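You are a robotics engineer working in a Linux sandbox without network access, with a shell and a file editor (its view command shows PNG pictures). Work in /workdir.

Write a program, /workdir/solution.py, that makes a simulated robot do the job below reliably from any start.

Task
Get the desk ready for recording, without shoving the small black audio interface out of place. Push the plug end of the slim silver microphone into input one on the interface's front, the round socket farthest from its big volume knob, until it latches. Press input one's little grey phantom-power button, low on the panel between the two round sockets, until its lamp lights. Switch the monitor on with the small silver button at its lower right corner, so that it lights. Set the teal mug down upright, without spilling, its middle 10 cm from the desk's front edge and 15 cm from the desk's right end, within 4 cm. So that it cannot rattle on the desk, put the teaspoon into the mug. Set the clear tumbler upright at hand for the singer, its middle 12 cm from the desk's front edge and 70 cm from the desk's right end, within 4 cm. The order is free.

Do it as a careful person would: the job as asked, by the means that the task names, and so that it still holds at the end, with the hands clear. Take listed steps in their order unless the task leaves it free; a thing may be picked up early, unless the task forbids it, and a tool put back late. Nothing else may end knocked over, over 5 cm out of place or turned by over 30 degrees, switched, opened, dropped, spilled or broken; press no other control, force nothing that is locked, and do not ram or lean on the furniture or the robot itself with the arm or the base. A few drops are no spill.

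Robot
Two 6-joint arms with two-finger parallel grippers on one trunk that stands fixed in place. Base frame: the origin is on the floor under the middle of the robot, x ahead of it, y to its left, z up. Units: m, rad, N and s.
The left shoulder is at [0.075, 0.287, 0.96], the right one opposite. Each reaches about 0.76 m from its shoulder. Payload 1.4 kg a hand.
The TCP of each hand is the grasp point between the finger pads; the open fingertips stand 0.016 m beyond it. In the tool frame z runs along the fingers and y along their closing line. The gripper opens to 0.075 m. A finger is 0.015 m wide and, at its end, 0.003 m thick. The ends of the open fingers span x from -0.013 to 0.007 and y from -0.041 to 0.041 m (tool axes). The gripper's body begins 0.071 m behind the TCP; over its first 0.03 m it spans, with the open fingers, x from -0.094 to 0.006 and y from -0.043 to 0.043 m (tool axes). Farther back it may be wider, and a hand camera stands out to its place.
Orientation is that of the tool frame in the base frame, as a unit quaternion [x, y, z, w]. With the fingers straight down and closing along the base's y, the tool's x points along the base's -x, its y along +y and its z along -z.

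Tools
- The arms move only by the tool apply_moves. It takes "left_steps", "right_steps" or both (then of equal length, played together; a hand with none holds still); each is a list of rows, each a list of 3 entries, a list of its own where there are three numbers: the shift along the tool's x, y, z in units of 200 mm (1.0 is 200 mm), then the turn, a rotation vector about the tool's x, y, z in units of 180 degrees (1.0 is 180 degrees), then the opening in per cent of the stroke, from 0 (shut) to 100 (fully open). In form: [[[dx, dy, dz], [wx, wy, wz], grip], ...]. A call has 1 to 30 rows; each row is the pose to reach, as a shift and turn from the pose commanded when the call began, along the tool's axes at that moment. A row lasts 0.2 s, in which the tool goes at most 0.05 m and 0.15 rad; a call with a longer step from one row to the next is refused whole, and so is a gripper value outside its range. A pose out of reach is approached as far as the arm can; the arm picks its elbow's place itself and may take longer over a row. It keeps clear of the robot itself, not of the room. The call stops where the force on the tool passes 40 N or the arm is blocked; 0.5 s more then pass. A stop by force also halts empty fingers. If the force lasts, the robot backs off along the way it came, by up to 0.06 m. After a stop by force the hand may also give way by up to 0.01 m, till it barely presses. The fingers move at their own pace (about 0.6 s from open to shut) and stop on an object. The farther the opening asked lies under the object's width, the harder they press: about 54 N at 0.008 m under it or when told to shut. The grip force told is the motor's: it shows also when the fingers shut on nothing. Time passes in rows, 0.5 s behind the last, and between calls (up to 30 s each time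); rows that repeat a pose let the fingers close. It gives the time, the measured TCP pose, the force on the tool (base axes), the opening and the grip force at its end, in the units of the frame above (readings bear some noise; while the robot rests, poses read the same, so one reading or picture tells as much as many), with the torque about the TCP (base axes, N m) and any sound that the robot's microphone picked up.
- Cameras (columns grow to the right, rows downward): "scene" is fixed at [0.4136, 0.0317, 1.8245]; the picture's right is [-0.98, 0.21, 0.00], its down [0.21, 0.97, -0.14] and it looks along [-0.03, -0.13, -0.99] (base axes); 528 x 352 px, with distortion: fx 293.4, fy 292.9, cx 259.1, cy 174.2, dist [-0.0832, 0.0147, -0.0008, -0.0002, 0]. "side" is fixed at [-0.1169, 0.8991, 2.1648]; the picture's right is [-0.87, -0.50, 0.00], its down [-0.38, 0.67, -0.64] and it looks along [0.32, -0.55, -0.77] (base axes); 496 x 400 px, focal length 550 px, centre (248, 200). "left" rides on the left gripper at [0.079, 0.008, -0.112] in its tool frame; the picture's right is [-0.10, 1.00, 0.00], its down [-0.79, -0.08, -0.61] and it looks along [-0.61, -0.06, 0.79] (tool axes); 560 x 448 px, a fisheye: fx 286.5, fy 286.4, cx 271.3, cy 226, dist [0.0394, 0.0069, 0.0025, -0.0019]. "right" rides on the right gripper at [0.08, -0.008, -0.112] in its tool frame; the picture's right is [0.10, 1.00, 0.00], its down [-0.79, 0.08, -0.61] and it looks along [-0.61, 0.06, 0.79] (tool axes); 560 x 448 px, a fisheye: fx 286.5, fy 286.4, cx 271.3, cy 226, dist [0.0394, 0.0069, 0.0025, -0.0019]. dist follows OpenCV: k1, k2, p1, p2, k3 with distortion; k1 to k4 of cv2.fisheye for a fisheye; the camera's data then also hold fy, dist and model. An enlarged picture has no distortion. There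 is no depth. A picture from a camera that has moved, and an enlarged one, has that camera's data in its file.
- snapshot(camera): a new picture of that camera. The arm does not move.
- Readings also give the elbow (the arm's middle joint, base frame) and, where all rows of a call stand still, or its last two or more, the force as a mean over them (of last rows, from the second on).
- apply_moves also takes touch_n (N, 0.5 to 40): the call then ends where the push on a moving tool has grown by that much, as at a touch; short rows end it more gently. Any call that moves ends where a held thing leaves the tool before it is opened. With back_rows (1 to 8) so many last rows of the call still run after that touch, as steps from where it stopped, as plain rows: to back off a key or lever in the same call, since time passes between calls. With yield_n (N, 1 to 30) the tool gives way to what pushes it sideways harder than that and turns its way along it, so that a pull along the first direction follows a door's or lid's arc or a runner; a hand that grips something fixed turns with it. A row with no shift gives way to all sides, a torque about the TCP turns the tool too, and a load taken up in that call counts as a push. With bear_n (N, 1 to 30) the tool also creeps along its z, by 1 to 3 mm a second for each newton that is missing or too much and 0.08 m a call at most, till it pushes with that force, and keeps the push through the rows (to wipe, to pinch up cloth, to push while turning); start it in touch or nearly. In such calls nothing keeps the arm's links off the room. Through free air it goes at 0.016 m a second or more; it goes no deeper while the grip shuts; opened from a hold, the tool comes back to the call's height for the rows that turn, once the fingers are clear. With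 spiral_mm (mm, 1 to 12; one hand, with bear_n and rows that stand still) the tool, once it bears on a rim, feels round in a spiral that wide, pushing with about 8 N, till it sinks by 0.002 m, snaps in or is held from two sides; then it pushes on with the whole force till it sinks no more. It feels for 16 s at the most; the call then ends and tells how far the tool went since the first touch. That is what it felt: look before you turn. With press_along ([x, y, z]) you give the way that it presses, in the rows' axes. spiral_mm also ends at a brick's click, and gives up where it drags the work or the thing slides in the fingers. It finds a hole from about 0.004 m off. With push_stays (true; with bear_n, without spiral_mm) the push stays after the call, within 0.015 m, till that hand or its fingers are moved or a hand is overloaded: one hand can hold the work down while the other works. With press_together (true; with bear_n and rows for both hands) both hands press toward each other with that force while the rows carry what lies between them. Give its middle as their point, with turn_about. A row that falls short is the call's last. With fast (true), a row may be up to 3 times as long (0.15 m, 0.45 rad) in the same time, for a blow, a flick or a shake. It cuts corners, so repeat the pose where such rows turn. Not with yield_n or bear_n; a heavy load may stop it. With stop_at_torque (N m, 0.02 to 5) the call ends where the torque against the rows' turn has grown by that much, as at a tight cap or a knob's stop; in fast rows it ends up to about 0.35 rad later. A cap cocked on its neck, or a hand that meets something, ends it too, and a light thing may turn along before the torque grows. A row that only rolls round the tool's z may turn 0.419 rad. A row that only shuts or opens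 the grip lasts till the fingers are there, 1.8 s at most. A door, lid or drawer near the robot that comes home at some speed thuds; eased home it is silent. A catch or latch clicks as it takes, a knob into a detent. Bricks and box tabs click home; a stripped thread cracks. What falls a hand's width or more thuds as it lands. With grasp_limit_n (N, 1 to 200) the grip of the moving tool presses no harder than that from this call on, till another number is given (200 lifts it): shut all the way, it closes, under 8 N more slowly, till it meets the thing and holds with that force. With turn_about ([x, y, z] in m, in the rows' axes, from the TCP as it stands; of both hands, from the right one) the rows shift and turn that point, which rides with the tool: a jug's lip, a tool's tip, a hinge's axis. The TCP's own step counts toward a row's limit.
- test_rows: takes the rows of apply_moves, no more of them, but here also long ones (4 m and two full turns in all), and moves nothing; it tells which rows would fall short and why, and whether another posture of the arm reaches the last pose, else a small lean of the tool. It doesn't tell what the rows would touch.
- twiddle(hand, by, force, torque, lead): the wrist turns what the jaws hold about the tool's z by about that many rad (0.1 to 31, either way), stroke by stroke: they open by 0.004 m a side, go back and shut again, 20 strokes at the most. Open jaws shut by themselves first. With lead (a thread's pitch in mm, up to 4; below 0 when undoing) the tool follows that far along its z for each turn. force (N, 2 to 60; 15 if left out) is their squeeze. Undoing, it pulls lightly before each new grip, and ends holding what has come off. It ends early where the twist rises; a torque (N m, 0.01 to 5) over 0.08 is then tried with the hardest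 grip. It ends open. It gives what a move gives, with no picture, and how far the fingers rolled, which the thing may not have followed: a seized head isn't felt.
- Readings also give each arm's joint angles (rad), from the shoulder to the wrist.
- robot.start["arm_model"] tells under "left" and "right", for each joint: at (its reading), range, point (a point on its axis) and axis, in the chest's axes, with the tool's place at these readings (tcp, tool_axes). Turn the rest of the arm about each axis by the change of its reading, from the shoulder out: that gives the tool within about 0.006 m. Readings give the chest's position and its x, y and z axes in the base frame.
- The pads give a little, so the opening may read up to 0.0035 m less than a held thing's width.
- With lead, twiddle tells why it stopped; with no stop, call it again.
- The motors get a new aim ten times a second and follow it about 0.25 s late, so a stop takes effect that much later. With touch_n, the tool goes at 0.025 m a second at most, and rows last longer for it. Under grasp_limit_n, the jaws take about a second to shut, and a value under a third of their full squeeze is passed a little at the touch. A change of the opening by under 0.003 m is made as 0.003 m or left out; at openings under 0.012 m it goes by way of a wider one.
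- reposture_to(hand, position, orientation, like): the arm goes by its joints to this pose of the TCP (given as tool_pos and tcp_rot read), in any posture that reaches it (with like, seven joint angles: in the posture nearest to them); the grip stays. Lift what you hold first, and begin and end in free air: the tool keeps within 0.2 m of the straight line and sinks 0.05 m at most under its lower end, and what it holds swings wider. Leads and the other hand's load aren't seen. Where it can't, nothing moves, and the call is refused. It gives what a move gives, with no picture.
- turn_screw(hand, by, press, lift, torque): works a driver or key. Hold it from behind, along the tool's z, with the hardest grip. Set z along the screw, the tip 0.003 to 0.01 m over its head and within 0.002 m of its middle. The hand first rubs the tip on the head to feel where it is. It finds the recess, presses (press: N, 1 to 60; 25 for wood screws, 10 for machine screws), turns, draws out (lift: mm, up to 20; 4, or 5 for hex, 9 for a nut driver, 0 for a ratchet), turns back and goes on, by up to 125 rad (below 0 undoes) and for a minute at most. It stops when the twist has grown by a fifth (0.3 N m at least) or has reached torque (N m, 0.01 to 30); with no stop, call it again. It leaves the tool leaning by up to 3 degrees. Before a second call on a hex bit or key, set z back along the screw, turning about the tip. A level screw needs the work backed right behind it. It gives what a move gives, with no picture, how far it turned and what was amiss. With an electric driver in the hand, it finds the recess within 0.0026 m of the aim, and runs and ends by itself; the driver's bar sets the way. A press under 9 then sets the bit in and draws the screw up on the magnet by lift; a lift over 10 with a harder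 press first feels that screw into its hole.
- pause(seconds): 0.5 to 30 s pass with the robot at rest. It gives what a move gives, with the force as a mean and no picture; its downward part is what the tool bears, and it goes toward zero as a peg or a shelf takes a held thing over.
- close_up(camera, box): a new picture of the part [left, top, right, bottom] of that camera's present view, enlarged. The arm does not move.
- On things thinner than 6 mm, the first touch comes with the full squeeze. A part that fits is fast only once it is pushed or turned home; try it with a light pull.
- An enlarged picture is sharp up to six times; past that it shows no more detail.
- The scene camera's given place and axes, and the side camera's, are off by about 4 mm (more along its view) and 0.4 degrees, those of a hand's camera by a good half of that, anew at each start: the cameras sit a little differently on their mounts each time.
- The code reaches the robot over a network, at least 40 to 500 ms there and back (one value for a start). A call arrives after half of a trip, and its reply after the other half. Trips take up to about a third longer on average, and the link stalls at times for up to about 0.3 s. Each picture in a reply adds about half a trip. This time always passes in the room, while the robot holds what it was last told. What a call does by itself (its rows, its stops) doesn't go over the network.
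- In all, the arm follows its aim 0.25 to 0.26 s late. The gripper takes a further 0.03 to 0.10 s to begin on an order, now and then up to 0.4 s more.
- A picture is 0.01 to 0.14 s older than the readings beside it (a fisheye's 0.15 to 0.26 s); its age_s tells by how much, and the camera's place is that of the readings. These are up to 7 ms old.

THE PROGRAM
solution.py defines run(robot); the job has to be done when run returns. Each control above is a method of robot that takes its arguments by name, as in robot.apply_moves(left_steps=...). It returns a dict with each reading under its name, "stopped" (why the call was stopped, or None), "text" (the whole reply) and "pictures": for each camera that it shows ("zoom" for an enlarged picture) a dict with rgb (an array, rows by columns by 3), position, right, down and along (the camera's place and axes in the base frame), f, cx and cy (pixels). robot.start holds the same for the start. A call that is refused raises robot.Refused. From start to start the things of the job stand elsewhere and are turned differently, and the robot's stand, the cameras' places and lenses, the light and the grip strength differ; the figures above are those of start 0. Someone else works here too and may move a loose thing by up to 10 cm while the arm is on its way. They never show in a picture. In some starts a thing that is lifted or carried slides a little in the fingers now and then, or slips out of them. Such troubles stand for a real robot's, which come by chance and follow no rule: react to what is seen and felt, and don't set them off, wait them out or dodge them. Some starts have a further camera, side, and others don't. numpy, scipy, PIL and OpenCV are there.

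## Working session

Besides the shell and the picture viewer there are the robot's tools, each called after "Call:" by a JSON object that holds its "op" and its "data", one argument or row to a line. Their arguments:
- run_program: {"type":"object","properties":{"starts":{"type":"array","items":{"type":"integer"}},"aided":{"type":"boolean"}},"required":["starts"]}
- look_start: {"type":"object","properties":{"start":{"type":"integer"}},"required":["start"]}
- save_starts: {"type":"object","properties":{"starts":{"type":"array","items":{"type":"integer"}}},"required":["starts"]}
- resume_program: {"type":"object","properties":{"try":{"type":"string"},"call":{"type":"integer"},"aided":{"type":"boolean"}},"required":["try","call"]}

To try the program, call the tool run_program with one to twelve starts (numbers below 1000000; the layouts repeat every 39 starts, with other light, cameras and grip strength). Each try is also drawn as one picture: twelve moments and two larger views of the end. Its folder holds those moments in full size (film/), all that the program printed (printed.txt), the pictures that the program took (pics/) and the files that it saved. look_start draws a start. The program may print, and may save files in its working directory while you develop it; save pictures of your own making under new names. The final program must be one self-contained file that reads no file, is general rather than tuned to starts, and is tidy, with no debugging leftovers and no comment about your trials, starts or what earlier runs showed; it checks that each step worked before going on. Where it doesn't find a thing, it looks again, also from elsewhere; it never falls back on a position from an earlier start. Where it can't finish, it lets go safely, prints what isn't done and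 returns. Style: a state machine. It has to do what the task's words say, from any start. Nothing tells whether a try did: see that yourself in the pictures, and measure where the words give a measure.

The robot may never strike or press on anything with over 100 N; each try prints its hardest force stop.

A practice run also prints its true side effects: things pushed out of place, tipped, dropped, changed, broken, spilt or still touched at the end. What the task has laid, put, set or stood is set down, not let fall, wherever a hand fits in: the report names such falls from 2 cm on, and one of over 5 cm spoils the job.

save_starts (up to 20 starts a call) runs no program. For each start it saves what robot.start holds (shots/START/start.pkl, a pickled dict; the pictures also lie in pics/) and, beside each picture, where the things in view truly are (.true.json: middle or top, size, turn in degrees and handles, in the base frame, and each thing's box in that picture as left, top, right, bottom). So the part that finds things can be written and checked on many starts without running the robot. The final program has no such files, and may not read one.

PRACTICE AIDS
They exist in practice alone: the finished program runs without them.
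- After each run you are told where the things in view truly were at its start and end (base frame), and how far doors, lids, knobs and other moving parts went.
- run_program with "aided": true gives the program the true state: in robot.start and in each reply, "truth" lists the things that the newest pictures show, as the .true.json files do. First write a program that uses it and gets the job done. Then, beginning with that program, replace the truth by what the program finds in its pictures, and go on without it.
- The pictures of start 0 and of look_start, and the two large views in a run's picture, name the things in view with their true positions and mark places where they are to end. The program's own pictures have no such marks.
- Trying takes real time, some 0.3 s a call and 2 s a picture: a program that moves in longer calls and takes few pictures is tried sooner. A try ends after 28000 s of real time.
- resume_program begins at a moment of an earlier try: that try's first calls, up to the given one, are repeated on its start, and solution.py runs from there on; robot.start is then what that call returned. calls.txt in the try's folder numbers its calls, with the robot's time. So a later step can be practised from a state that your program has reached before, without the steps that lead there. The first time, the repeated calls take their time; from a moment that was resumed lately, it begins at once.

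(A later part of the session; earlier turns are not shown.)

```bash
cd /workdir; ls; wc -l src/*; cat src/65_plugging.py
```

```text
__pycache__
dev
pics
runs
shots
solution.py
src
start0
tools
view
   154 src/10_geometry.py
   389 src/20_arm.py
   188 src/30_faces.py
    37 src/32_fingers.py
    80 src/34_outlines.py
   314 src/36_things.py
    72 src/40_desk.py
   139 src/45_survey.py
   164 src/50_carrying.py
   151 src/55_spoon.py
   128 src/60_buttons.py
   251 src/65_plugging.py
   214 src/80_job.py
     4 src/90_run.py
  2285 total


# ---------------------------------------------------------------- the microphone and the interface

MIC_OPENING, CLOSE_OPENING = 0.045, 0.032
PLUG_GRIP = Pose([0.022, 0, 0.009], tool_turn(0, 35 * DEGREE))     # the tool's pose in the lying microphone's axes
BEST_ROLL, ROLL_PLAY = 0.2, 0.33                                   # of its slot; else the fingers hide the panel
RIM, ENTERED, SEATED = -0.0025, -0.0045, -0.0122                   # gaps of the plug's end on its way home
AIMS = np.array([(-0.5, 0), (0, 0.2), (-1, 0), (-0.5, 0.6), (-0.5, -0.6), (-1.6, 0)]) / 1000        # up, left
LID_FORCE = 13.0
MOST_WRIST_GIVE = 0.33                                             # rad; more counts as being blocked


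def bear_on_lid(arm, panel, force=LID_FORCE):
    """Press down, and a little to the left, away from the lead that props up the interface's other end."""
    way = -EZ - 0.13 * panel.R[:, 0]
    give = arm.pose.gap(arm.chain.forward(arm.joints + arm.chain.give(arm.joints, way, arm.pose(TIP))))[1]
    note("give", give, MOST_WRIST_GIVE / give)
    arm.lean(min(force, MOST_WRIST_GIVE / give) * way, arm.pose(TIP))


def steady_interface(rig, desk):
    """Press on the lid with the right hand, so that the interface cannot slide.

    The hand comes from as far to the side as the arm reaches, which leaves the other hand most room.
    """
    arm, panel = rig.right, desk.panel()
    spot = panel([0.05, 0.0215, -0.058])
    turns = (tool_turn(*np.radians([yaw, 60 - yaw / 5, 38])) for yaw in range(80, 35, -5))
    poses = (Pose(spot - R @ TIP, R) for R in turns)
    pose = next((pose for pose in poses if arm.reaches(pose.shifted([0.012, 0.012, 0.045]), pose)), None)
    if pose is None:
        raise NoWay("the interface is out of reach")
    arm.opening = 0.0
    arm.travel(pose.shifted(0.045 * EZ))
    arm.glide(pose.shifted(0.03 * EZ), speed=0.03, rest=2)
    arm.touch_down(0.056, 0.004)
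    note("touch", (arm.pose(TIP) - spot) * 1e3)
    for force in (3, LID_FORCE):
        bear_on_lid(arm, panel, force)
    note("hold", (arm.pose(TIP) - spot) * 1e3, tr("box"))
    if arm.pose(TIP)[2] < spot[2] - 0.025:
        raise Setback("the fingers are not on the interface's lid")


def can_grip_microphone(desk, arm, mic, tool):
    hand = mic @ tool
    return (desk.hand_room(hand, MIC_OPENING, (MIC,)) > 0.008
            and arm.reaches(*(hand.shifted(rise * EZ) for rise in (0, 0.03, 0.065))))


def ready_to_plug(desk, arm, mic):
    """Whether the arm can take the microphone from this pose straight to the socket."""
    before = plug_pose(desk.panel(), 0.03)
    way = [mic.shifted(0.015 * EZ).toward(Pose(before.p, turn(EZ * bearing(before.R[:, 0]))), share)
           for share in np.linspace(0, 1, 10)]
    return (abs(wrap(bearing(mic.R[:, 0]) - bearing(before.R[:, 0]))) < 0.8
            and can_grip_microphone(desk, arm, mic, PLUG_GRIP) and arm.reaches(*(pose @ PLUG_GRIP for pose in way))
            and all(desk.room(MIC, pose) > 0.006 and desk.hand_room(pose @ PLUG_GRIP, 0.02, (MIC,)) > 0.006 for pose in way))


def plan_shifting(rig, desk):
    """An arm, a grip and a way that lay the microphone where it is ready to be plugged in; or None."""
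    mic = desk.place(MIC)
    spots = [desk.corner @ Pose([x, y, MIC.level], np.eye(3))
             for x in np.arange(0.085, 0.15, 0.01) for y in np.arange(0.56, 0.72, 0.02)]
    spots = [spot for spot in sorted(spots, key=lambda spot: flat_distance(spot.p, mic.p))
             if desk.room(MIC, spot) > 0.015 and ready_to_plug(desk, rig.left, spot.shifted(-0.01 * EX))]
    for arm, pitch, along, yaw in product((rig.left, rig.right), (10, 0, 20, 32), (0.02, 0.035, 0.0), (0.0, np.pi)):
        tool = Pose([along, 0, 0.0105], tool_turn(yaw, pitch * DEGREE))
        if can_grip_microphone(desk, arm, mic.shifted(-0.006 * EX), tool):
            for spot in spots:
                way = can_grip_microphone(desk, arm, spot, tool) and low_way(desk, arm, MIC, tool.inverse(), mic, spot)
                if way:
                    return arm, tool, spot, way
    return None


def leant(tool, lean):
    """A grip swung about the microphone's axis, and shallower, so that the lower finger clears the desk."""
    return rolled(lean) @ tool.shifted(0.008 * abs(lean) * EZ)


def reach_for_microphone(rig, desk, arm, tool):
    """Bring the open hand just over it. Gives its pose as seen from there; its roll is noted."""
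    arm.opening = MIC_OPENING
    arm.travel((desk.places[MIC] @ tool).shifted(0.065 * EZ))
    seen = look_from_hand(rig, desk, arm, MIC)
    desk.mic_roll = roll_of(seen)
    note("mic", (seen.p - desk.places[MIC].p) * 1e3, np.degrees(turn_of(seen.R)))
    return seen


def pick_microphone(rig, arm, seen, tool):
    """Grip it and lift it a little. Gives the hand's pose at the grip, and the microphone's in the tool's axes."""
    arm.step_to((Pose(seen.p, turn(EZ * bearing(seen.R[:, 0]))) @ tool).shifted(0.025 * EZ))
    seen = look_at(rig, arm.side, MIC, seen, 0.012)
    goal = Pose(seen.p, turn(EZ * bearing(seen.R[:, 0]))) @ tool
    arm.opening = CLOSE_OPENING
    for rise in (0.012, 0.0):
        arm.step_to(goal.shifted(rise * EZ))
    note("grip", goal.inverse()(arm.pose.p) * 1e3, np.degrees(turn_of(seen.R)))
    hand = arm.pose
    arm.grip(0.0, grasp_limit_n=200)
    arm.glide(arm.aim.shifted(0.022 * EZ), speed=0.05, rest=1)
    return hand, hand.inverse() @ seen


def shift_microphone(rig, desk, plan):
    """Lay it on the planned spot; the hand leans one way to take it and the other to lay it, to roll its slot up."""
    arm, tool, spot, way = plan
    seen = reach_for_microphone(rig, desk, arm, tool)
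    lean = float(np.clip(wrap(desk.mic_roll - BEST_ROLL) / 2, -0.28, 0.28))
    hand, grip = pick_microphone(rig, arm, seen, leant(tool, lean))
    try:
        look_in_hand(rig, arm, MIC, grip)
        end = spot.shifted(desk.offset) @ leant(tool, -lean)
        arm.follow([*(pose.shifted(desk.offset) for pose in way), end.shifted(0.02 * EZ)], speed=0.08, rest=1)
        hand, desk.places[MIC], desk.mic_roll = end, spot, desk.mic_roll - 2 * lean
    finally:
        if arm.holds:
            lay_down(arm, hand, CLOSE_OPENING)


def slot_is_up(desk):
    return abs(desk.mic_roll - BEST_ROLL) < ROLL_PLAY


def plug_pose(panel, gap, aside=(0.0, 0.0)):
    """The microphone's pose with its plug's end so far before socket one, and its slot toward the latch."""
    return panel @ Pose([-aside[1], aside[0], gap], np.c_[EY, -EX, EZ]) @ MIC.END.inverse()


class Plugging:
    """Guides the held microphone into socket one; both are seen in the same pictures."""

    def __init__(self, rig, arm, panel, grip):
        self.rig, self.arm, self.panel, self.grip = rig, arm, panel, grip

    @property
    def plug(self):
        return self.arm.pose @ self.grip @ MIC.END

    @property
    def out(self):
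        return self.panel.R[:, 2]

    def hand(self, gap, aside=(0.0, 0.0)):
        return plug_pose(self.panel, gap, aside) @ self.grip.inverse()

    @property
    def gap(self):
        """Between the plug's end and the panel."""
        return self.panel.inverse()(self.plug.p)[2]

    def measure(self, reach=15, spread=0.07, play=0.03):
        """Look anew at the panel and the microphone. Gives the gap."""
        points = np.vstack([self.panel([[0.095, 0, 0], [-0.02, 0.02, 0]]), self.plug([0, 0, 0.11])])
        picture = self.rig.close_up(self.arm.side, points, reach / 1200)
        self.panel = PANEL.find(picture, self.panel, reach, spread, play)
        pose, share = MIC.held(picture, self.arm.pose @ self.grip)
        if share < MIC.least_held_share:
            raise Setback("the microphone has slipped in the hand")
        self.grip = self.arm.pose.inverse() @ pose
        note("plug", self.panel.inverse()(self.plug.p) * 1e3, np.degrees(turn_of(plug_pose(self.panel, 0).R.T @ pose.R)).round(0), share, tr("box"))
        return self.gap

    def approach(self):
        self.arm.follow([self.hand(0.032, (0.006, 0.022))], speed=0.08, rest=2)
        self.measure(30, 0.15, 0.15)
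        self.arm.step_to(self.hand(0.02))
        self.measure()
        self.arm.line_up(self.hand(0.004), -self.out, self.grip(MIC.END.p), 0.002)
        self.measure()

    def enter(self):
        """Run up to places around the socket's middle until the plug sinks in under a light push."""
        drift = np.zeros(3)
        for aside in np.tile(AIMS, (3, 1)):
            goal = self.hand(RIM - 0.0005, aside)
            self.arm.run_up(goal.shifted(-drift))
            miss = self.arm.miss(goal, self.grip(MIC.END.p), self.out)
            drift += 0.4 * miss
            note("  aim", aside * 1e3, self.panel.inverse()(self.plug.p) * 1e3)
            if np.linalg.norm(miss) < 0.0015:
                self.arm.lean(-3 * self.out, self.plug.p)
                if self.measure(20, 0.1, 0.08) < ENTERED:
                    return
                self.arm.draw_back(self.hand(0.004))
        raise Setback("the plug does not find the socket")

    def push(self, force):
        """Push along the socket's axis, turning the microphone into line about its plug's end."""
        if not self.rig.right.pressing:
            bear_on_lid(self.rig.right, self.panel)
        lined_up = Pose(self.plug.p, (plug_pose(self.panel, 0) @ MIC.END).R) @ (self.grip @ MIC.END).inverse()
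        self.arm.lean(-force * self.out, self.plug.p, lined_up)

    def latch(self):
        """Push harder and harder till it snaps home, unless the interface gives way.

        A jolt that stops the arms only ends that push.
        """
        start = self.panel.p
        for force in (4, 5, 6, 7, 8, 9, 10, 12):
            with suppress(Setback):
                self.push(force)
            note("push", force)
            if "snap" in self.rig.heard or not SEATED < self.measure(20, 0.1, 0.08) < ENTERED:
                break
            note("slid", (start - self.panel.p) @ self.out * 1e3)
            if (start - self.panel.p) @ self.out > 0.014:
                break
        self.arm.relax()
        if "snap" not in self.rig.heard:
            self.push(-3)
            home = self.measure() < SEATED
            self.arm.relax()
            if not home:
                raise Setback("the plug has not latched")

    def back_out(self):
        if self.arm.pressing:
            self.arm.relax()
        if self.gap < 0.01:
            self.arm.draw_back(self.arm.pose.shifted((0.025 - self.gap) * self.out), speed=0.03)


def plug_microphone(rig, desk):
    arm = rig.left
    seen = reach_for_microphone(rig, desk, arm, PLUG_GRIP)
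    if not slot_is_up(desk):
        raise Setback("the microphone has rolled")
    hand, grip = pick_microphone(rig, arm, seen, PLUG_GRIP)
    plugging, rig.heard = Plugging(rig, arm, desk.panel(), grip), ""
    try:
        plugging.grip = look_in_hand(rig, arm, MIC, grip)
        plugging.approach()
        plugging.enter()
        plugging.latch()
    except Setback:
        if "snap" not in rig.heard:
            if arm.holds:
                plugging.back_out()
                arm.follow([hand.shifted(0.02 * EZ)], speed=0.08, rest=1)
                lay_down(arm, hand, CLOSE_OPENING)
            raise
    desk.places[MIC] = plug_pose(desk.panel(), SEATED)
    arm.grip(CLOSE_OPENING)
    arm.glide(arm.aim.shifted(0.035 * EZ + 0.005 * plugging.out), speed=0.05, rest=1)
    note("pic", rig.close_up(arm.side, plugging.panel([0.03, 0, 0.02]), 0.07), tr("mic"), tr("box"))
```

```bash
cd /workdir; cat src/20_arm.py
```

```text
# ---------------------------------------------------------------- arms

JOINTS = [0, 1, 3, 4, 5, 6]
STIFFNESS = np.array([80.0, 80.0, 80.0, 10.0, 10.0, 10.0])       # N m / rad
FRICTION_LAG = np.array([3.0, 13.0, 8.0, 6.0, 6.0, 4.0]) * 1e-3  # rad a sliding joint trails by
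LEAST_BEND, STRETCHED_BEND = 0.58, 0.2            # of the elbow; near straight, its friction reads as a large force
LEAN_STEP = 0.045                                 # of the command in one call; more counts as being blocked
LEEWAY_STEP, MOST_LEEWAY = 0.008, 0.024           # by which plans may cut into the margins kept for errors
STROKE = 0.075
ROW_TIME = 0.2
TRAVEL_HEIGHT = DESK_HEIGHT + 0.15                # over all that stands on the desk's front part
TIP = np.array([0.0, 0.0, 0.016])                 # middle of the shut fingers' ends, in tool axes

# Points on the outside of one finger (y from its inner face) and of the rest of the hand, in tool axes.
BLADE = np.array([[5, 3, 16], [-5, 3, 16], [5, 5, 3], [-16, 5, 3], [5, 8, -9], [-28, 8, -9], [5, 15, -33],
                  [-22, 15, -33], [-50, 10, -33], [5, 30, -65], [-30, 30, -65], [-70, 10, -50], [-94, 10, -65]]) / 1000
HOUSING = np.array([[x, side * y, z] for side in (-1, 1) for x, y, z in (
    (10, 43, -75), (-44, 43, -75), (-97, 43, -75), (10, 15, -75), (-97, 15, -75), (-98, 20, -120),
    (30, 8, -130), (55, 8, -130), (78, 20, -130), (90, 20, -115), (104, 20, -133),
    (-14, 20, -160), (-76, 20, -160), (-5, 40, -210), (-105, 40, -200), (-44, 62, -200))]) / 1000
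BODY_MARGIN = np.interp(HOUSING[:, 2], (-0.2, -0.11, -0.075), (0.014, 0.017, 0.034))


class Setback(Exception):
    """A step did not work out; the state machine decides what comes next."""


class NoWay(Setback):
    """No plan was found within the present margins."""


def hand_shape(opening):
    finger = BLADE + [0, opening / 2, 0]
    return np.vstack([finger, finger * [1, -1, 1], HOUSING])


class Chain:
    """Forward and inverse kinematics of one arm."""

    def __init__(self, model, chest):
        self.rest = np.array(model["at"])[JOINTS]
        self.low, self.high = np.array(model["range"])[JOINTS].T
        self.low[2] = max(self.low[2], LEAST_BEND)
        self.points = chest(np.array(model["point"])[JOINTS])
        self.axes = unit(np.array(model["axis"])[JOINTS]) @ chest.R.T
        self.tool = chest @ Pose(model["tcp"], squared_up(np.array(model["tool_axes"]).T))
        self.base = self.points[0]

    def links(self, q):
        """The tool's pose, and a point on and the direction of each joint's axis."""
        R, t, points, axes = np.eye(3), np.zeros(3), [], []
        for point, axis, angle in zip(self.points, self.axes, q - self.rest):
            points.append(R @ point + t)
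            axes.append(R @ axis)
            R = R @ turn(axis * angle)
            t = points[-1] - R @ point
        return Pose(t, R) @ self.tool, np.array(points), np.array(axes)

    def forward(self, q):
        return self.links(q)[0]

    def give(self, q, force, at):
        """How far the joints' aims must lead for the tool to push with force at a point."""
        _, points, axes = self.links(q)
        return np.cross(axes, at - points) @ force / STIFFNESS

    def nearest(self, pose, seed=None, margin=0.0, lever=0.2):
        """The joint angles that come nearest to a pose, and by how much they miss it; lever (m) weighs the turn."""
        if seed is None:
            swing = (bearing(pose.p - self.base) - bearing(self.tool.p - self.base)) * self.axes[0, 2]
            seed = np.array([self.rest[0] + swing, 0.6, 1.5, 0.5, 1.57, 0.0])
        low, high = self.low + margin, self.high - margin
        q = np.clip(seed, low, high)
        for _ in range(40):
            tool, points, axes = self.links(q)
            miss = np.r_[pose.p - tool.p, lever * turn_of(pose.R @ tool.R.T)]
            jac = np.vstack([np.cross(axes, tool.p - points).T, lever * axes.T])
            for _ in range(2):
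                step = np.linalg.solve(jac.T @ jac + 1e-5 * np.eye(6), jac.T @ miss)
                jac[:, ((q <= low) & (step < 0)) | ((q >= high) & (step > 0))] = 0
            if np.abs(step).max() < 2e-5:
                break
            q = np.clip(q + step * min(1.0, 0.4 / np.abs(step).max()), low, high)
        return q, np.linalg.norm(miss)

    def solve(self, pose, seed=None, margin=0.0):
        """Joint angles for a pose, or None where the arm cannot take it."""
        q, miss = self.nearest(pose, seed, margin)
        return q if miss < 0.001 else None


class Arm:
    """One arm. It keeps track of the commanded pose, which the soft joints trail."""

    def __init__(self, rig, side):
        self.rig, self.side = rig, side
        self.sign = 1.0 if side == "left" else -1.0
        start = rig.reply
        chest = Pose(start["chest position"], squared_up(np.array(start["chest axes"]).T))
        self.chain = Chain(start["arm_model"][side], chest)
        self.aim = self.pose
        self.opening = self.width
        self.sliding = np.zeros(6)          # the way each joint last slid
        self.free_lead = np.zeros(6)        # the joints' lead when the hand last hung free
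        self.way_in = np.zeros(6)           # how far each joint goes in a run-up
        self.pressing = False
        self.mount = self.pose.inverse() @ Picture(start["pictures"][side]).pose
        self.rest_pose = Pose([0.0, self.sign * 0.62, 1.0], tool_turn(self.sign * 120 * DEGREE, 0))

    def reading(self, name):
        return self.rig.reply[f"{self.side}_{name}"]

    @property
    def pose(self):
        return Pose(self.reading("tool_pos"), Rotation.from_quat(self.reading("tcp_rot")).as_matrix())

    @property
    def width(self):
        return float(self.reading("gripper_width"))

    @property
    def holds(self):
        """Whether the fingers were told to shut and have something between them."""
        return self.opening == 0 and self.width > 0.0009

    @property
    def joints(self):
        read = np.array(self.reading("joint angles"))[JOINTS]
        solved = self.chain.solve(self.pose, read)
        return read if solved is None or np.abs(solved - read).max() > 0.02 else solved

    def outward(self, point):
        """The direction from the shoulder to a point, as an angle."""
        return bearing(point - self.chain.base)

    def meets_body(self, pose, leeway):
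        """Whether the hand would come too near the shoulder, or the slab that bears both arms."""
        x, y, z = (pose(HOUSING) - self.chain.base).T
        shoulder = x ** 2 + y ** 2 + np.maximum(z - 0.06, 0) ** 2 < 0.08 ** 2
        beyond = np.array([x - 0.10 + leeway, self.sign * y - 0.13, z + 0.059])
        return bool(np.any(shoulder | (np.linalg.norm(np.maximum(beyond, 0), axis=0) < BODY_MARGIN)))

    def reaches(self, *poses, strictly=False):
        """Whether the arm can take all these poses with some room left in every joint."""
        q, leeway = None, min(self.rig.leeway, 0.0) if strictly else self.rig.leeway
        for pose in poses:
            q = None if self.meets_body(pose, leeway) else self.chain.solve(pose, q, margin=0.075 - 3 * leeway)
            if q is None:
                return False
        return True

    def solve(self, pose, seed=None):
        q = self.chain.solve(pose, self.joints if seed is None else seed)
        if q is None:
            q = self.chain.solve(pose)
        if q is None:
            raise Setback(f"the {self.side} arm cannot reach {np.round(pose.p, 2)}")
        return q

    def aimed_joints(self):
        return self.chain.nearest(self.aim, self.joints)[0]

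    def lead(self):
        """How far the joints' aims lie ahead of the joints."""
        return self.aimed_joints() - self.joints

    def hanging_lead(self):
        """The present lead, which must not come from touching something unawares."""
        lead = self.lead()
        if not self.pressing and np.any(np.abs(lead) > FRICTION_LAG + 0.045):
            raise Setback(f"the {self.side} hand has run into something")
        return lead

    def within_range(self, q):
        """The pose of the joint angles nearest to these that the arm can take."""
        return self.chain.forward(np.clip(q, self.chain.low + 0.003, self.chain.high - 0.003))

    def play(self, poses, **options):
        """Command one pose a row."""
        before = self.joints
        for first in range(0, len(poses), 30):
            chunk = poses[first:first + 30]
            back = self.aim.inverse()
            grip = float(np.clip(100 * self.opening / STROKE, 0, 100))
            rows = [[(step.p / 0.2).tolist(), (turn_of(step.R) / np.pi).tolist(), grip]
                    for step in (back @ pose for pose in chunk)]
            reply = self.rig.call("apply_moves", **{f"{self.side}_steps": rows}, **options)
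            short = re.search(r"out of reach.*?row (\d+)", reply["text"])
            self.aim = chunk[int(short[1]) - 1 if short else -1]
            if reply["stopped"]:
                for arm in self.rig.arms.values():
                    arm.aim, arm.pressing = arm.pose, False
            if short:
                self.rig.leeway = max(self.rig.leeway - LEEWAY_STEP, -LEEWAY_STEP)
            if reply["stopped"] or short:
                self.sliding = np.zeros(6)
                raise Setback(f"the {self.side} arm stopped early: {reply['stopped'] or 'out of reach'}")
        moved = self.joints - before
        self.sliding = np.where(np.abs(moved) > 0.003, np.sign(moved), self.sliding)

    def glide(self, *path, speed=0.15, spin=0.55, rest=0):
        """Straight lines from the commanded pose through these, easing in and out."""
        bend = min(self.joints[2], self.chain.nearest(path[-1], self.joints)[0][2])
        path, speed = [self.aim, *path], speed * np.clip(bend / LEAST_BEND, 0.4, 1.0) ** 2
        times = [max(d / speed, a / spin) for d, a in (u.gap(v) for u, v in zip(path, path[1:]))]
        clock = np.r_[0.0, np.cumsum(np.maximum(times, 1e-6))]
        ramp = 2 if clock[-1] > 3 * ROW_TIME else 0
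        pace = np.convolve(np.ones(int(np.ceil(clock[-1] / ROW_TIME))), np.ones(ramp + 1))
        poses = []
        for place in np.interp(np.cumsum(pace) / pace.sum() * clock[-1], clock, np.arange(len(path))):
            i = min(int(place), len(path) - 2)
            poses.append(path[i].toward(path[i + 1], place - i))
        self.play(poses + poses[-1:] * rest)

    def joint_path(self, start, end):
        count = int(np.abs(end - start).max() / 0.08) + 1
        return [self.within_range(start + (end - start) * (i + 1) / count) for i in range(count)]

    def aim_joints(self, q, **pace):
        self.glide(*self.joint_path(self.aimed_joints(), q), **pace)

    def column(self, q, rise):
        """Joint angles on the way straight up; the wrist gives where it cannot keep its turn."""
        start, way = self.chain.forward(q), [q]
        for height in np.linspace(0, rise, int(rise / 0.02) + 2)[1:]:
            way.append(self.chain.nearest(start.shifted(height * EZ), way[-1], margin=0.01, lever=0.04)[0])
        return way

    def travel(self, goal, load=np.zeros((0, 3)), speed=0.22):
        """Straight up, across above the things on the desk, and straight down; load is points in tool axes."""
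        shape = np.vstack([hand_shape(self.opening), load])
        ends = self.aimed_joints(), self.solve(goal, self.chain.nearest(goal)[0])
        rises = [TRAVEL_HEIGHT - self.chain.forward(q)(shape)[:, 2].min() for q in ends]
        for extra in np.arange(0, 0.13, 0.03):
            up, down = (self.column(q, max(rise + extra, 0)) for q, rise in zip(ends, rises))
            across = self.joint_path(up[-1], down[-1])
            if all(pose(shape)[:, 2].min() > TRAVEL_HEIGHT - 0.01 and not self.meets_body(pose, self.rig.leeway)
                   for pose in across):
                break
        if rises[0] + extra > 0:
            self.glide(*map(self.chain.forward, up), speed=min(speed, 0.15))
        self.glide(*across, speed=speed)
        self.glide(*map(self.chain.forward, down[::-1]), speed=min(speed, 0.15), rest=1)

    def follow(self, path, **pace):
        """Take the hand itself along a path: the present lead, which bears any load, is kept."""
        q, lead, aims = self.joints, self.hanging_lead(), []
        for pose in path:
            q = self.solve(pose, q)
            aims.append(self.within_range(q + lead))
        self.glide(*aims, **pace)

    def step_to(self, pose, speed=0.05, lead=None):
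        """A short, exact move: the lead is kept, but for the friction of the joints that turn round."""
        q = self.joints
        target = self.solve(pose, q)
        way = np.where(np.abs(target - q) > 0.002, np.sign(target - q), self.sliding)
        lead = (self.hanging_lead() if lead is None else lead) + (way - self.sliding) * FRICTION_LAG
        self.glide(self.within_range(q + lead), self.within_range(target + lead), speed=speed, spin=0.4, rest=1)
        self.sliding = way

    def run_up(self, pose):
        """Come to a pose with all joints sliding, so that friction errs alike each time."""
        aim = self.solve(pose) + self.free_lead
        self.glide(self.within_range(aim - self.way_in), speed=0.06, rest=1)
        self.play([self.within_range(aim - self.way_in * max(1 - row / 7, 0)) for row in range(1, 9)])
        self.sliding = np.sign(self.way_in)

    def miss(self, pose, point, way):
        """How far a point of the tool lies from its place at a pose, sideways to a direction."""
        off = self.pose(point) - pose(point)
        return off - way * (off @ way)

    def line_up(self, pose, way, point, tolerance):
        """Run up to a pose in free air, from which the hand is to go on along a way, till a point of it is in line."""
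        q = self.solve(pose)
        onward = self.solve(pose.shifted(0.01 * way), q) - q
        self.way_in = np.where(onward < 0, -1, 1) * np.maximum(np.abs(onward), 0.012 + 2 * FRICTION_LAG)
        self.free_lead = self.hanging_lead()
        for gain in (1.0, 0.7, 0.6, 0.5, 0.5, 0.5):
            self.run_up(pose)
            self.free_lead += gain * (self.hanging_lead() - self.free_lead)
            note("  line", (self.pose(point) - pose(point)) * 1e3)
            if np.linalg.norm(self.miss(pose, point, way)) < tolerance:
                break

    def poise(self):
        """Note the lead that the hand needs while it touches nothing."""
        self.free_lead = self.lead()

    def lean(self, force, at, pose=None, speed=0.04):
        """Aim the joints past a pose, or past where they are, so that the tool pushes with force at a point."""
        q = self.joints if pose is None else self.solve(pose)
        start, end = self.aimed_joints(), q + self.free_lead + self.chain.give(self.joints, force, at)
        self.pressing = bool(np.any(force))
        calls = int(self.aim.gap(self.within_range(end))[0] / LEAN_STEP) + 1 if self.pressing else 1
        for stage in np.linspace(start, end, calls + 1)[1:]:
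            self.aim_joints(stage, speed=speed, spin=0.25, rest=2)

    def relax(self):
        self.lean(np.zeros(3), self.pose.p)

    def draw_back(self, pose, speed=0.05):
        """Stop pushing, after a run-up, and go straight to a pose in free air."""
        self.pressing, self.sliding = False, np.sign(self.way_in)
        self.step_to(pose, speed, self.free_lead)

    def touch_down(self, depth, step=0.003):
        """Sink until the hand stays behind its command, as it does on something solid."""
        start, height = self.aim, self.pose.p[2]
        self.poise()
        for sunk in np.arange(step, depth + step, step):
            self.glide(start.shifted(-sunk * EZ), speed=0.03, rest=1)
            if self.pose.p[2] - (height - sunk) > 0.004:
                return
        raise Setback(f"the {self.side} hand felt nothing under it")

    @contextmanager
    def stretched(self):
        """Let the elbow go nearly straight for a while."""
        self.chain.low[2] = STRETCHED_BEND
        try:
            yield
        finally:
            self.chain.low[2] = LEAST_BEND

    def grip(self, opening, **options):
        self.opening = opening
        self.play([self.aim] * 2, **options)

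    def park(self):
        """Wait beside the desk, out of the cameras' way, with the commanded pose known anew."""
        if self.aim.gap(self.rest_pose)[0] > 0.001:
            self.opening = max(self.opening, 0.02)
            self.travel(self.rest_pose)
            self.settle_at(self.rest_pose)

    def settle_at(self, pose):
        orientation = Rotation.from_matrix(pose.R).as_quat()
        self.rig.call("reposture_to", hand=self.side, position=pose.p.tolist(), orientation=orientation.tolist())
        self.aim = pose


class Rig:
    """The robot: its last readings, what it has heard, both arms and the cameras."""

    def __init__(self, robot):
        self.robot, self.reply, self.heard, self.leeway = robot, robot.start, "", 0.0
        self.scene_error = np.zeros(3)      # of the scene camera's stated place, as the hands find it
        self.left, self.right = Arm(self, "left"), Arm(self, "right")
        self.arms = {"left": self.left, "right": self.right}

    def call(self, name, **arguments):
        try:
            reply = getattr(self.robot, name)(**arguments)
        except self.robot.Refused as refusal:
            raise Setback(f"{name} was refused: {refusal}") from None
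        if "left_tool_pos" in reply:
            self.reply = reply
        self.heard += f"{reply.get('heard', '')} "
        return reply

    def lens(self, camera):
        """A camera as it stands now, for working out where things will show."""
        lens = Picture(self.robot.start["pictures"][camera])
        if camera in self.arms:
            lens.pose = self.arms[camera].pose @ self.arms[camera].mount
        elif camera == "scene":
            lens.pose = lens.pose.shifted(self.scene_error)
        return lens

    def _picture(self, camera, data):
        return Picture(data, self.lens(camera).pose.p)

    def snapshot(self, camera):
        return self._picture(camera, self.call("snapshot", camera=camera)["pictures"][camera])

    def close_up(self, camera, points, radius=0.0):
        """An enlarged picture that takes in these points and so much room around them."""
        lens = self.lens(camera)
        around = np.vstack([lens.pose.R.T[:2], -lens.pose.R.T[:2]]) * radius
        pixels = lens.pixel(np.reshape(points, (-1, 1, 3)) + around).reshape(-1, 2)
        low, high = np.maximum(pixels.min(0), 0), np.minimum(pixels.max(0), lens.size)
        if np.any(high - low < 8):
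            raise Setback(f"the {camera} camera does not cover {np.round(np.mean(np.atleast_2d(points), 0), 2)}")
        box = [int(v) for v in np.r_[np.floor(low), np.ceil(high)]]
        return self._picture(camera, self.call("close_up", camera=camera, box=box)["pictures"]["zoom"])
```

```bash
cd /workdir; cat src/80_job.py src/90_run.py; cat dev/h1.py dev/h2.py dev/main.py; cat tools/mk.sh tools/final.py
```

```text
# ---------------------------------------------------------------- the job

MOST_TRIES = 8                                    # at any one part of the job
MOST_SETBACKS = 30


class Job:
    """The state machine. Each state is a method that gives the next state; a Setback leads to recover."""

    def __init__(self, robot):
        self.rig, self.desk = Rig(robot), Desk()
        self.tries = Counter()
        self.missing = []
        self.phantom_on = self.monitor_on = False

    def run(self):
        state, setbacks = self.prepare, 0
        while state is not None:
            note("==", state.__name__)
            try:
                state = state()
            except Setback as setback:
                if isinstance(setback, NoWay) and self.rig.leeway < MOST_LEEWAY:
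                    self.rig.leeway += LEEWAY_STEP
                    continue
                print(f"{state.__name__}: {setback}")
                note("SETBACK", setback)
                setbacks += 1
                state = self.recover if setbacks < MOST_SETBACKS else self.finish

    def parts(self):
        """The parts of the job that are not done: the state that does each, and what is wanting."""
        desk = self.desk
        return [(state, wanting) for state, done, wanting in (
            (self.put_spoon_in_mug, desk.spoon_in_mug(), "the teaspoon is not in the mug"),
            (self.set_mug, desk.at_goal(MUG), "the mug is not in its place"),
            (self.switch_phantom_on, self.phantom_on, "phantom power is not switched on"),
            (self.plug_in, desk.plugged(), "the microphone is not plugged in"),
            (self.set_tumbler, desk.at_goal(TUMBLER), "the tumbler is not in its place"),
            (self.switch_monitor_on, self.monitor_on, "the monitor is not switched on")) if not done]

    def clear_away(self):
        """Take both hands off the desk. Where one is in the other's way, it gets a second turn."""
        for arm in (self.rig.left, self.rig.right):
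            with suppress(Setback):
                if arm.pressing:
                    arm.relax()
                    arm.glide(arm.aim.shifted(0.04 * EZ), speed=0.06)
                arm.park()
        for arm in self.rig.arms.values():
            arm.park()

    def make_room(self, possible, why):
        found = plan_making_room(self.rig, self.desk, possible)
        if found is None:
            raise NoWay(why)
        self.clear_away()
        move_vessel(self.rig, self.desk, *found)

    def microphone_ready(self):
        return slot_is_up(self.desk) and ready_to_plug(self.desk, self.rig.left, self.desk.place(MIC))

    # The states that look and decide.

    def prepare(self):
        for arm in self.rig.arms.values():
            arm.settle_at(arm.pose)
        for arm in self.rig.arms.values():
            arm.park()
            calibrate(self.rig, arm)
        return self.look

    def look(self):
        """With the hands out of the way, find the interface and everything that is still loose."""
        desk = self.desk
        self.clear_away()
        realign(self.rig, desk)
        things = [INTERFACE, MUG, TUMBLER] + [SPOON] * (not desk.spoon_in_mug()) + [MIC] * (not desk.plugged())
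        self.missing = survey(desk, things, fixed_views(self.rig))
        if desk.spoon_in_mug() and (MUG in self.missing or flat_distance(desk.place(SPOON).p, desk.place(MUG).p) > 0.04):
            self.missing.append(SPOON)
        return self.search if self.missing else self.choose

    def look_past_hand(self):
        """Find the microphone anew while the right hand stays on the interface's lid."""
        self.rig.left.park()
        realign(self.rig, self.desk)
        return self.look if survey(self.desk, [MIC, TUMBLER], fixed_views(self.rig)) else self.choose

    def search(self):
        """Look with the hands' cameras for what the fixed ones do not show."""
        rig, desk = self.rig, self.desk
        if SPOON in self.missing and MUG in desk.places and look_into_mug(rig, desk):
            self.missing.remove(SPOON)
        if self.missing and self.tries[self.search] < MOST_TRIES:
            self.tries[self.search] += 1
            self.clear_away()
            self.missing = survey(desk, self.missing, hand_views(rig))
        self.clear_away()
        if desk.corner is None:
            raise Setback("the desk's edges are not in sight")
        return self.choose

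    def choose(self):
        for state, _ in self.parts():
            if self.tries[state] < MOST_TRIES:
                if self.rig.right.pressing and state not in (self.switch_phantom_on, self.plug_in):
                    return self.look
                self.tries[state] += 1
                return state
        return self.finish

    def recover(self):
        for arm in self.rig.arms.values():
            if arm.holds:
                let_go(arm)
        self.tries[self.recover] += self.rig.right.pressing
        steadied = self.rig.right.pressing and not self.desk.plugged() and self.tries[self.recover] % 4
        return self.look_past_hand if steadied else self.look

    # The states that do the parts of the job.

    def put_spoon_in_mug(self):
        rig, desk = self.rig, self.desk
        plan = plan_dipping(rig, desk)
        if plan:
            dip_spoon(rig, desk, plan)
            return self.check_spoon
        plan = not dipping_grip(desk, rig.right, desk.place(SPOON)) and plan_turning(rig, desk)
        if plan:
            turn_spoon(rig, desk, plan)
        else:
            self.make_room(lambda then: plan_dipping(rig, then) or plan_turning(rig, then),
                           "the hands cannot get at the teaspoon")
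        return self.look

    def check_spoon(self):
        if not look_into_mug(self.rig, self.desk):
            raise Setback("the teaspoon is not seen in the mug")
        return self.look

    def set_vessel(self, vessel):
        rig, desk = self.rig, self.desk
        plan = plan_move(rig, desk, vessel, desk.goal(vessel))
        if plan:
            move_vessel(rig, desk, vessel, plan)
        else:
            self.make_room(lambda then: plan_move(rig, then, vessel, desk.goal(vessel)),
                           f"there is no way to take {vessel.name} to its place")

    def set_mug(self):
        self.set_vessel(MUG)
        return self.check_spoon if self.desk.spoon_in_mug() else self.look

    def set_tumbler(self):
        self.set_vessel(TUMBLER)
        return self.look

    def fetch_microphone(self):
        """Bring the microphone to where the left hand can take it straight to the socket."""
        rig, desk = self.rig, self.desk
        plan = plan_shifting(rig, desk)
        if plan is None:
            self.make_room(lambda then: plan_shifting(rig, then) or (
                slot_is_up(desk) and ready_to_plug(then, rig.left, then.place(MIC))),
                           "the hands cannot get at the microphone")
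            return self.look
        if plan[0] is rig.right:
            self.clear_away()
        shift_microphone(rig, desk, plan)
        return self.look_past_hand if rig.right.pressing else self.look

    def switch_phantom_on(self):
        """The button is pressed first, while the microphone is not yet in the hand's way."""
        rig, desk = self.rig, self.desk
        if self.tries[self.switch_phantom_on] < 4 and not desk.plugged() and not self.microphone_ready():
            return self.fetch_microphone
        plan = plan_phantom(desk, rig.left)
        if plan is None:
            self.make_room(lambda then: plan_phantom(then, rig.left), "the hand cannot get at the phantom-power button")
            return self.look
        if not rig.right.pressing:
            steady_interface(rig, desk)
        rig.heard = ""
        try:
            press_phantom(rig, desk, plan)
        finally:
            self.phantom_on = "click" in rig.heard
        return self.choose

    def plug_in(self):
        if not self.microphone_ready():
            return self.fetch_microphone
        if not self.rig.right.pressing:
            steady_interface(self.rig, self.desk)
        plug_microphone(self.rig, self.desk)
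        return self.look

    def switch_monitor_on(self):
        self.monitor_on = switch_monitor_on(self.rig, self.desk)
        return self.look

    def finish(self):
        for arm in self.rig.arms.values():
            with suppress(Setback):
                if arm.holds:
                    let_go(arm)
        with suppress(Setback):
            self.clear_away()
        wanting = [text for _, text in self.parts()]
        print("Not done: " + "; ".join(wanting) + "." if wanting else "The desk is ready for recording.")
        return None


def run(robot):
    Job(robot).run()
exec(open('dev/p1.py').read().split("if __name__")[0])
from scipy.spatial import cKDTree, ConvexHull
def hull_pts(P,step=0.006):
    H=ConvexHull(P); out=[]
    for s in H.simplices:
        a,b,c=P[s]; n=int(max(np.linalg.norm(b-a),np.linalg.norm(c-a),np.linalg.norm(c-b))/step)+1
        out+=[a+(b-a)*i/n+(c-a)*j/n for i in range(n+1) for j in range(n+1-i)]
    out=np.array(out); _,i=np.unique(np.round(out/0.004),axis=0,return_index=True); return out[i]
def boxp(x,y,z): return np.array(list(product(x,y,z)))/1000
def cyl(x,r,z): return np.array([[x+r*np.cos(a),r*np.sin(a),h] for a in np.linspace(0,6.28,13) for h in z])/1000
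PIECES={'rail':hull_pts(boxp((-94,6),(-43,43),(-101,-71))),'motor':hull_pts(cyl(-44,31,(-101,-160))),'wrist':hull_pts(cyl(-48,52,(-175,-230))),
 'cam':hull_pts(np.vstack([boxp((78,104),(-20,20),(-133,-115)),boxp((0,10),(-8,8),(-135,-125))]))}
_F={}
def shape(op):
    op=round(op,3)
    if op not in _F:
        f=hull_pts(np.vstack([BLADE,BLADE*[1,0,1]])+[0,op/2,0]); _F[op]={**PIECES,'fing':np.vstack([f,f*[1,-1,1]])}
        d=_F[op]; names=np.concatenate([[k]*len(v) for k,v in d.items()]); P=np.vstack(list(d.values())); _F[op]=(P,names,cKDTree(P))
    return _F[op]
def gap(A,opa,B,opb):
    Pa,na,Ta=shape(opa); Pb,nb,_=shape(opb); d,i=Ta.query((A.inverse()@B)(Pb),distance_upper_bound=0.15); j=d.argmin()
    return (round(d[j]*1e3),na[i[j]]+'-'+nb[j]) if np.isfinite(d[j]) else (150,'')
def replay(run):
    L=log(run); aim={s:tool_of(L[0][2],s) for s in('left','right')}
    for i,(n,k,r) in enumerate(L):
        if n=='reposture_to' and 'refused' not in r: aim[k['hand']]=Pose(k['position'],Rotation.from_quat(k['orientation']).as_matrix())
        if n=='apply_moves' and 'refused' not in r:
            s='left' if 'left_steps' in k else 'right'; rows=k[s+'_steps']; m=re.search(r"out of reach.*?row (\d+)", r["text"]); row=rows[int(m[1])-1 if m else -1]
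            aim[s]=aim[s]@Pose(np.array(row[0])*0.2,turn(np.array(row[1])*np.pi))
            yield i,s,dict(aim),r,bool(m)
            if r['stopped']: aim={s:tool_of(r,s) for s in aim}
if __name__=='__main__':
  for run,rg in (('035_start1',(150,156)),('035_start1',(208,222)),('035_start9',(254,268))):
    for i,s,aim,r,m in replay(run):
        if rg[0]<=i<=rg[1]:
            l,rr=tool_of(r,'left'),tool_of(r,'right'); o=r['left_gripper_width']
            print(i,s[0],'X' if m else ' ','rr',gap(l,o,rr,0),'Lc-Rr',gap(aim['left'],o,rr,0),'Lr-Rc',gap(l,o,aim['right'],0),'cc',gap(aim['left'],o,aim['right'],0),np.round(aim['right'].gap(rr),2))
def main(robot):
    J=Job(robot); J.prepare(); J.look(); rig,desk=J.rig,J.desk; arm=rig.right; panel=desk.panel()
    arm.opening=0.0
    def case(spot,yaw,pitch,roll,rest=2,way=-EZ):
        R=tool_turn(*np.radians([yaw,pitch,roll])); pose=Pose(np.array(spot)-R@TIP,R)
        if not arm.reaches(pose.shifted([0,0,0.04]),pose): note('no',spot,yaw,pitch,roll); return
        arm.travel(pose.shifted(0.045*EZ))
        arm.glide(pose.shifted(0.02 * EZ), speed=0.03, rest=2); arm.touch_down(0.056, 0.004); ok=()
        for f in (4,7,9,11,13,15):
            arm.pressing=True
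            try: arm.aim_joints(arm.joints+arm.free_lead+arm.chain.give(arm.joints,f*way,arm.pose(TIP)),speed=0.04,spin=0.25,rest=rest)
            except Setback as e: break
            ok=(f,np.array(arm.pose.gap(arm.aim)),arm.lead(),arm.joints,rig.reply['right_wrist_force'])
        note('case',np.array(spot),yaw,pitch,roll,rest,*ok)
        if arm.pressing: arm.relax()
        arm.glide(arm.aim.shifted(0.04*EZ),speed=0.06)
    case([0.41,0.0,0.728],40,42,0)
    case([0.50,0.03,0.728],40,42,0)
    case([0.55,0.07,0.728],40,44,0)
    case(panel([0.05, 0.0215, -0.015]),45,35,38)
    case(panel([0.05, 0.0215, -0.058]),45,51,38,0)
    case(panel([0.10, 0.0215, -0.058]),45,51,38)
    case(panel([0.05, 0.0215, -0.058]),45,51,38)
def main(robot): Job(robot).run()
#!/bin/bash
# mk.sh dev/eN.py : builds an exploration solution.py
cd /workdir; cat src/[1-8]*.py dev/logger.py "$@" > solution.py; python3 -m py_compile solution.py
"""Builds the final solution.py from src/, without the debugging notes."""
import glob,re,ast,py_compile
text=''.join(open(f).read() for f in sorted(glob.glob('/workdir/src/*.py')))
text=''.join(l for l in text.splitlines(True) if not re.match(r'\s*note\(',l))
head=open('/workdir/dev/head.txt').read()
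open('/workdir/solution.py','w').write(head+text)
ast.parse(text); assert 'note(' not in text and 'tr(' not in re.sub(r'\w+tr\(','',text)
print(len(text.splitlines()),'lines; longest',max(map(len,text.splitlines())))
```

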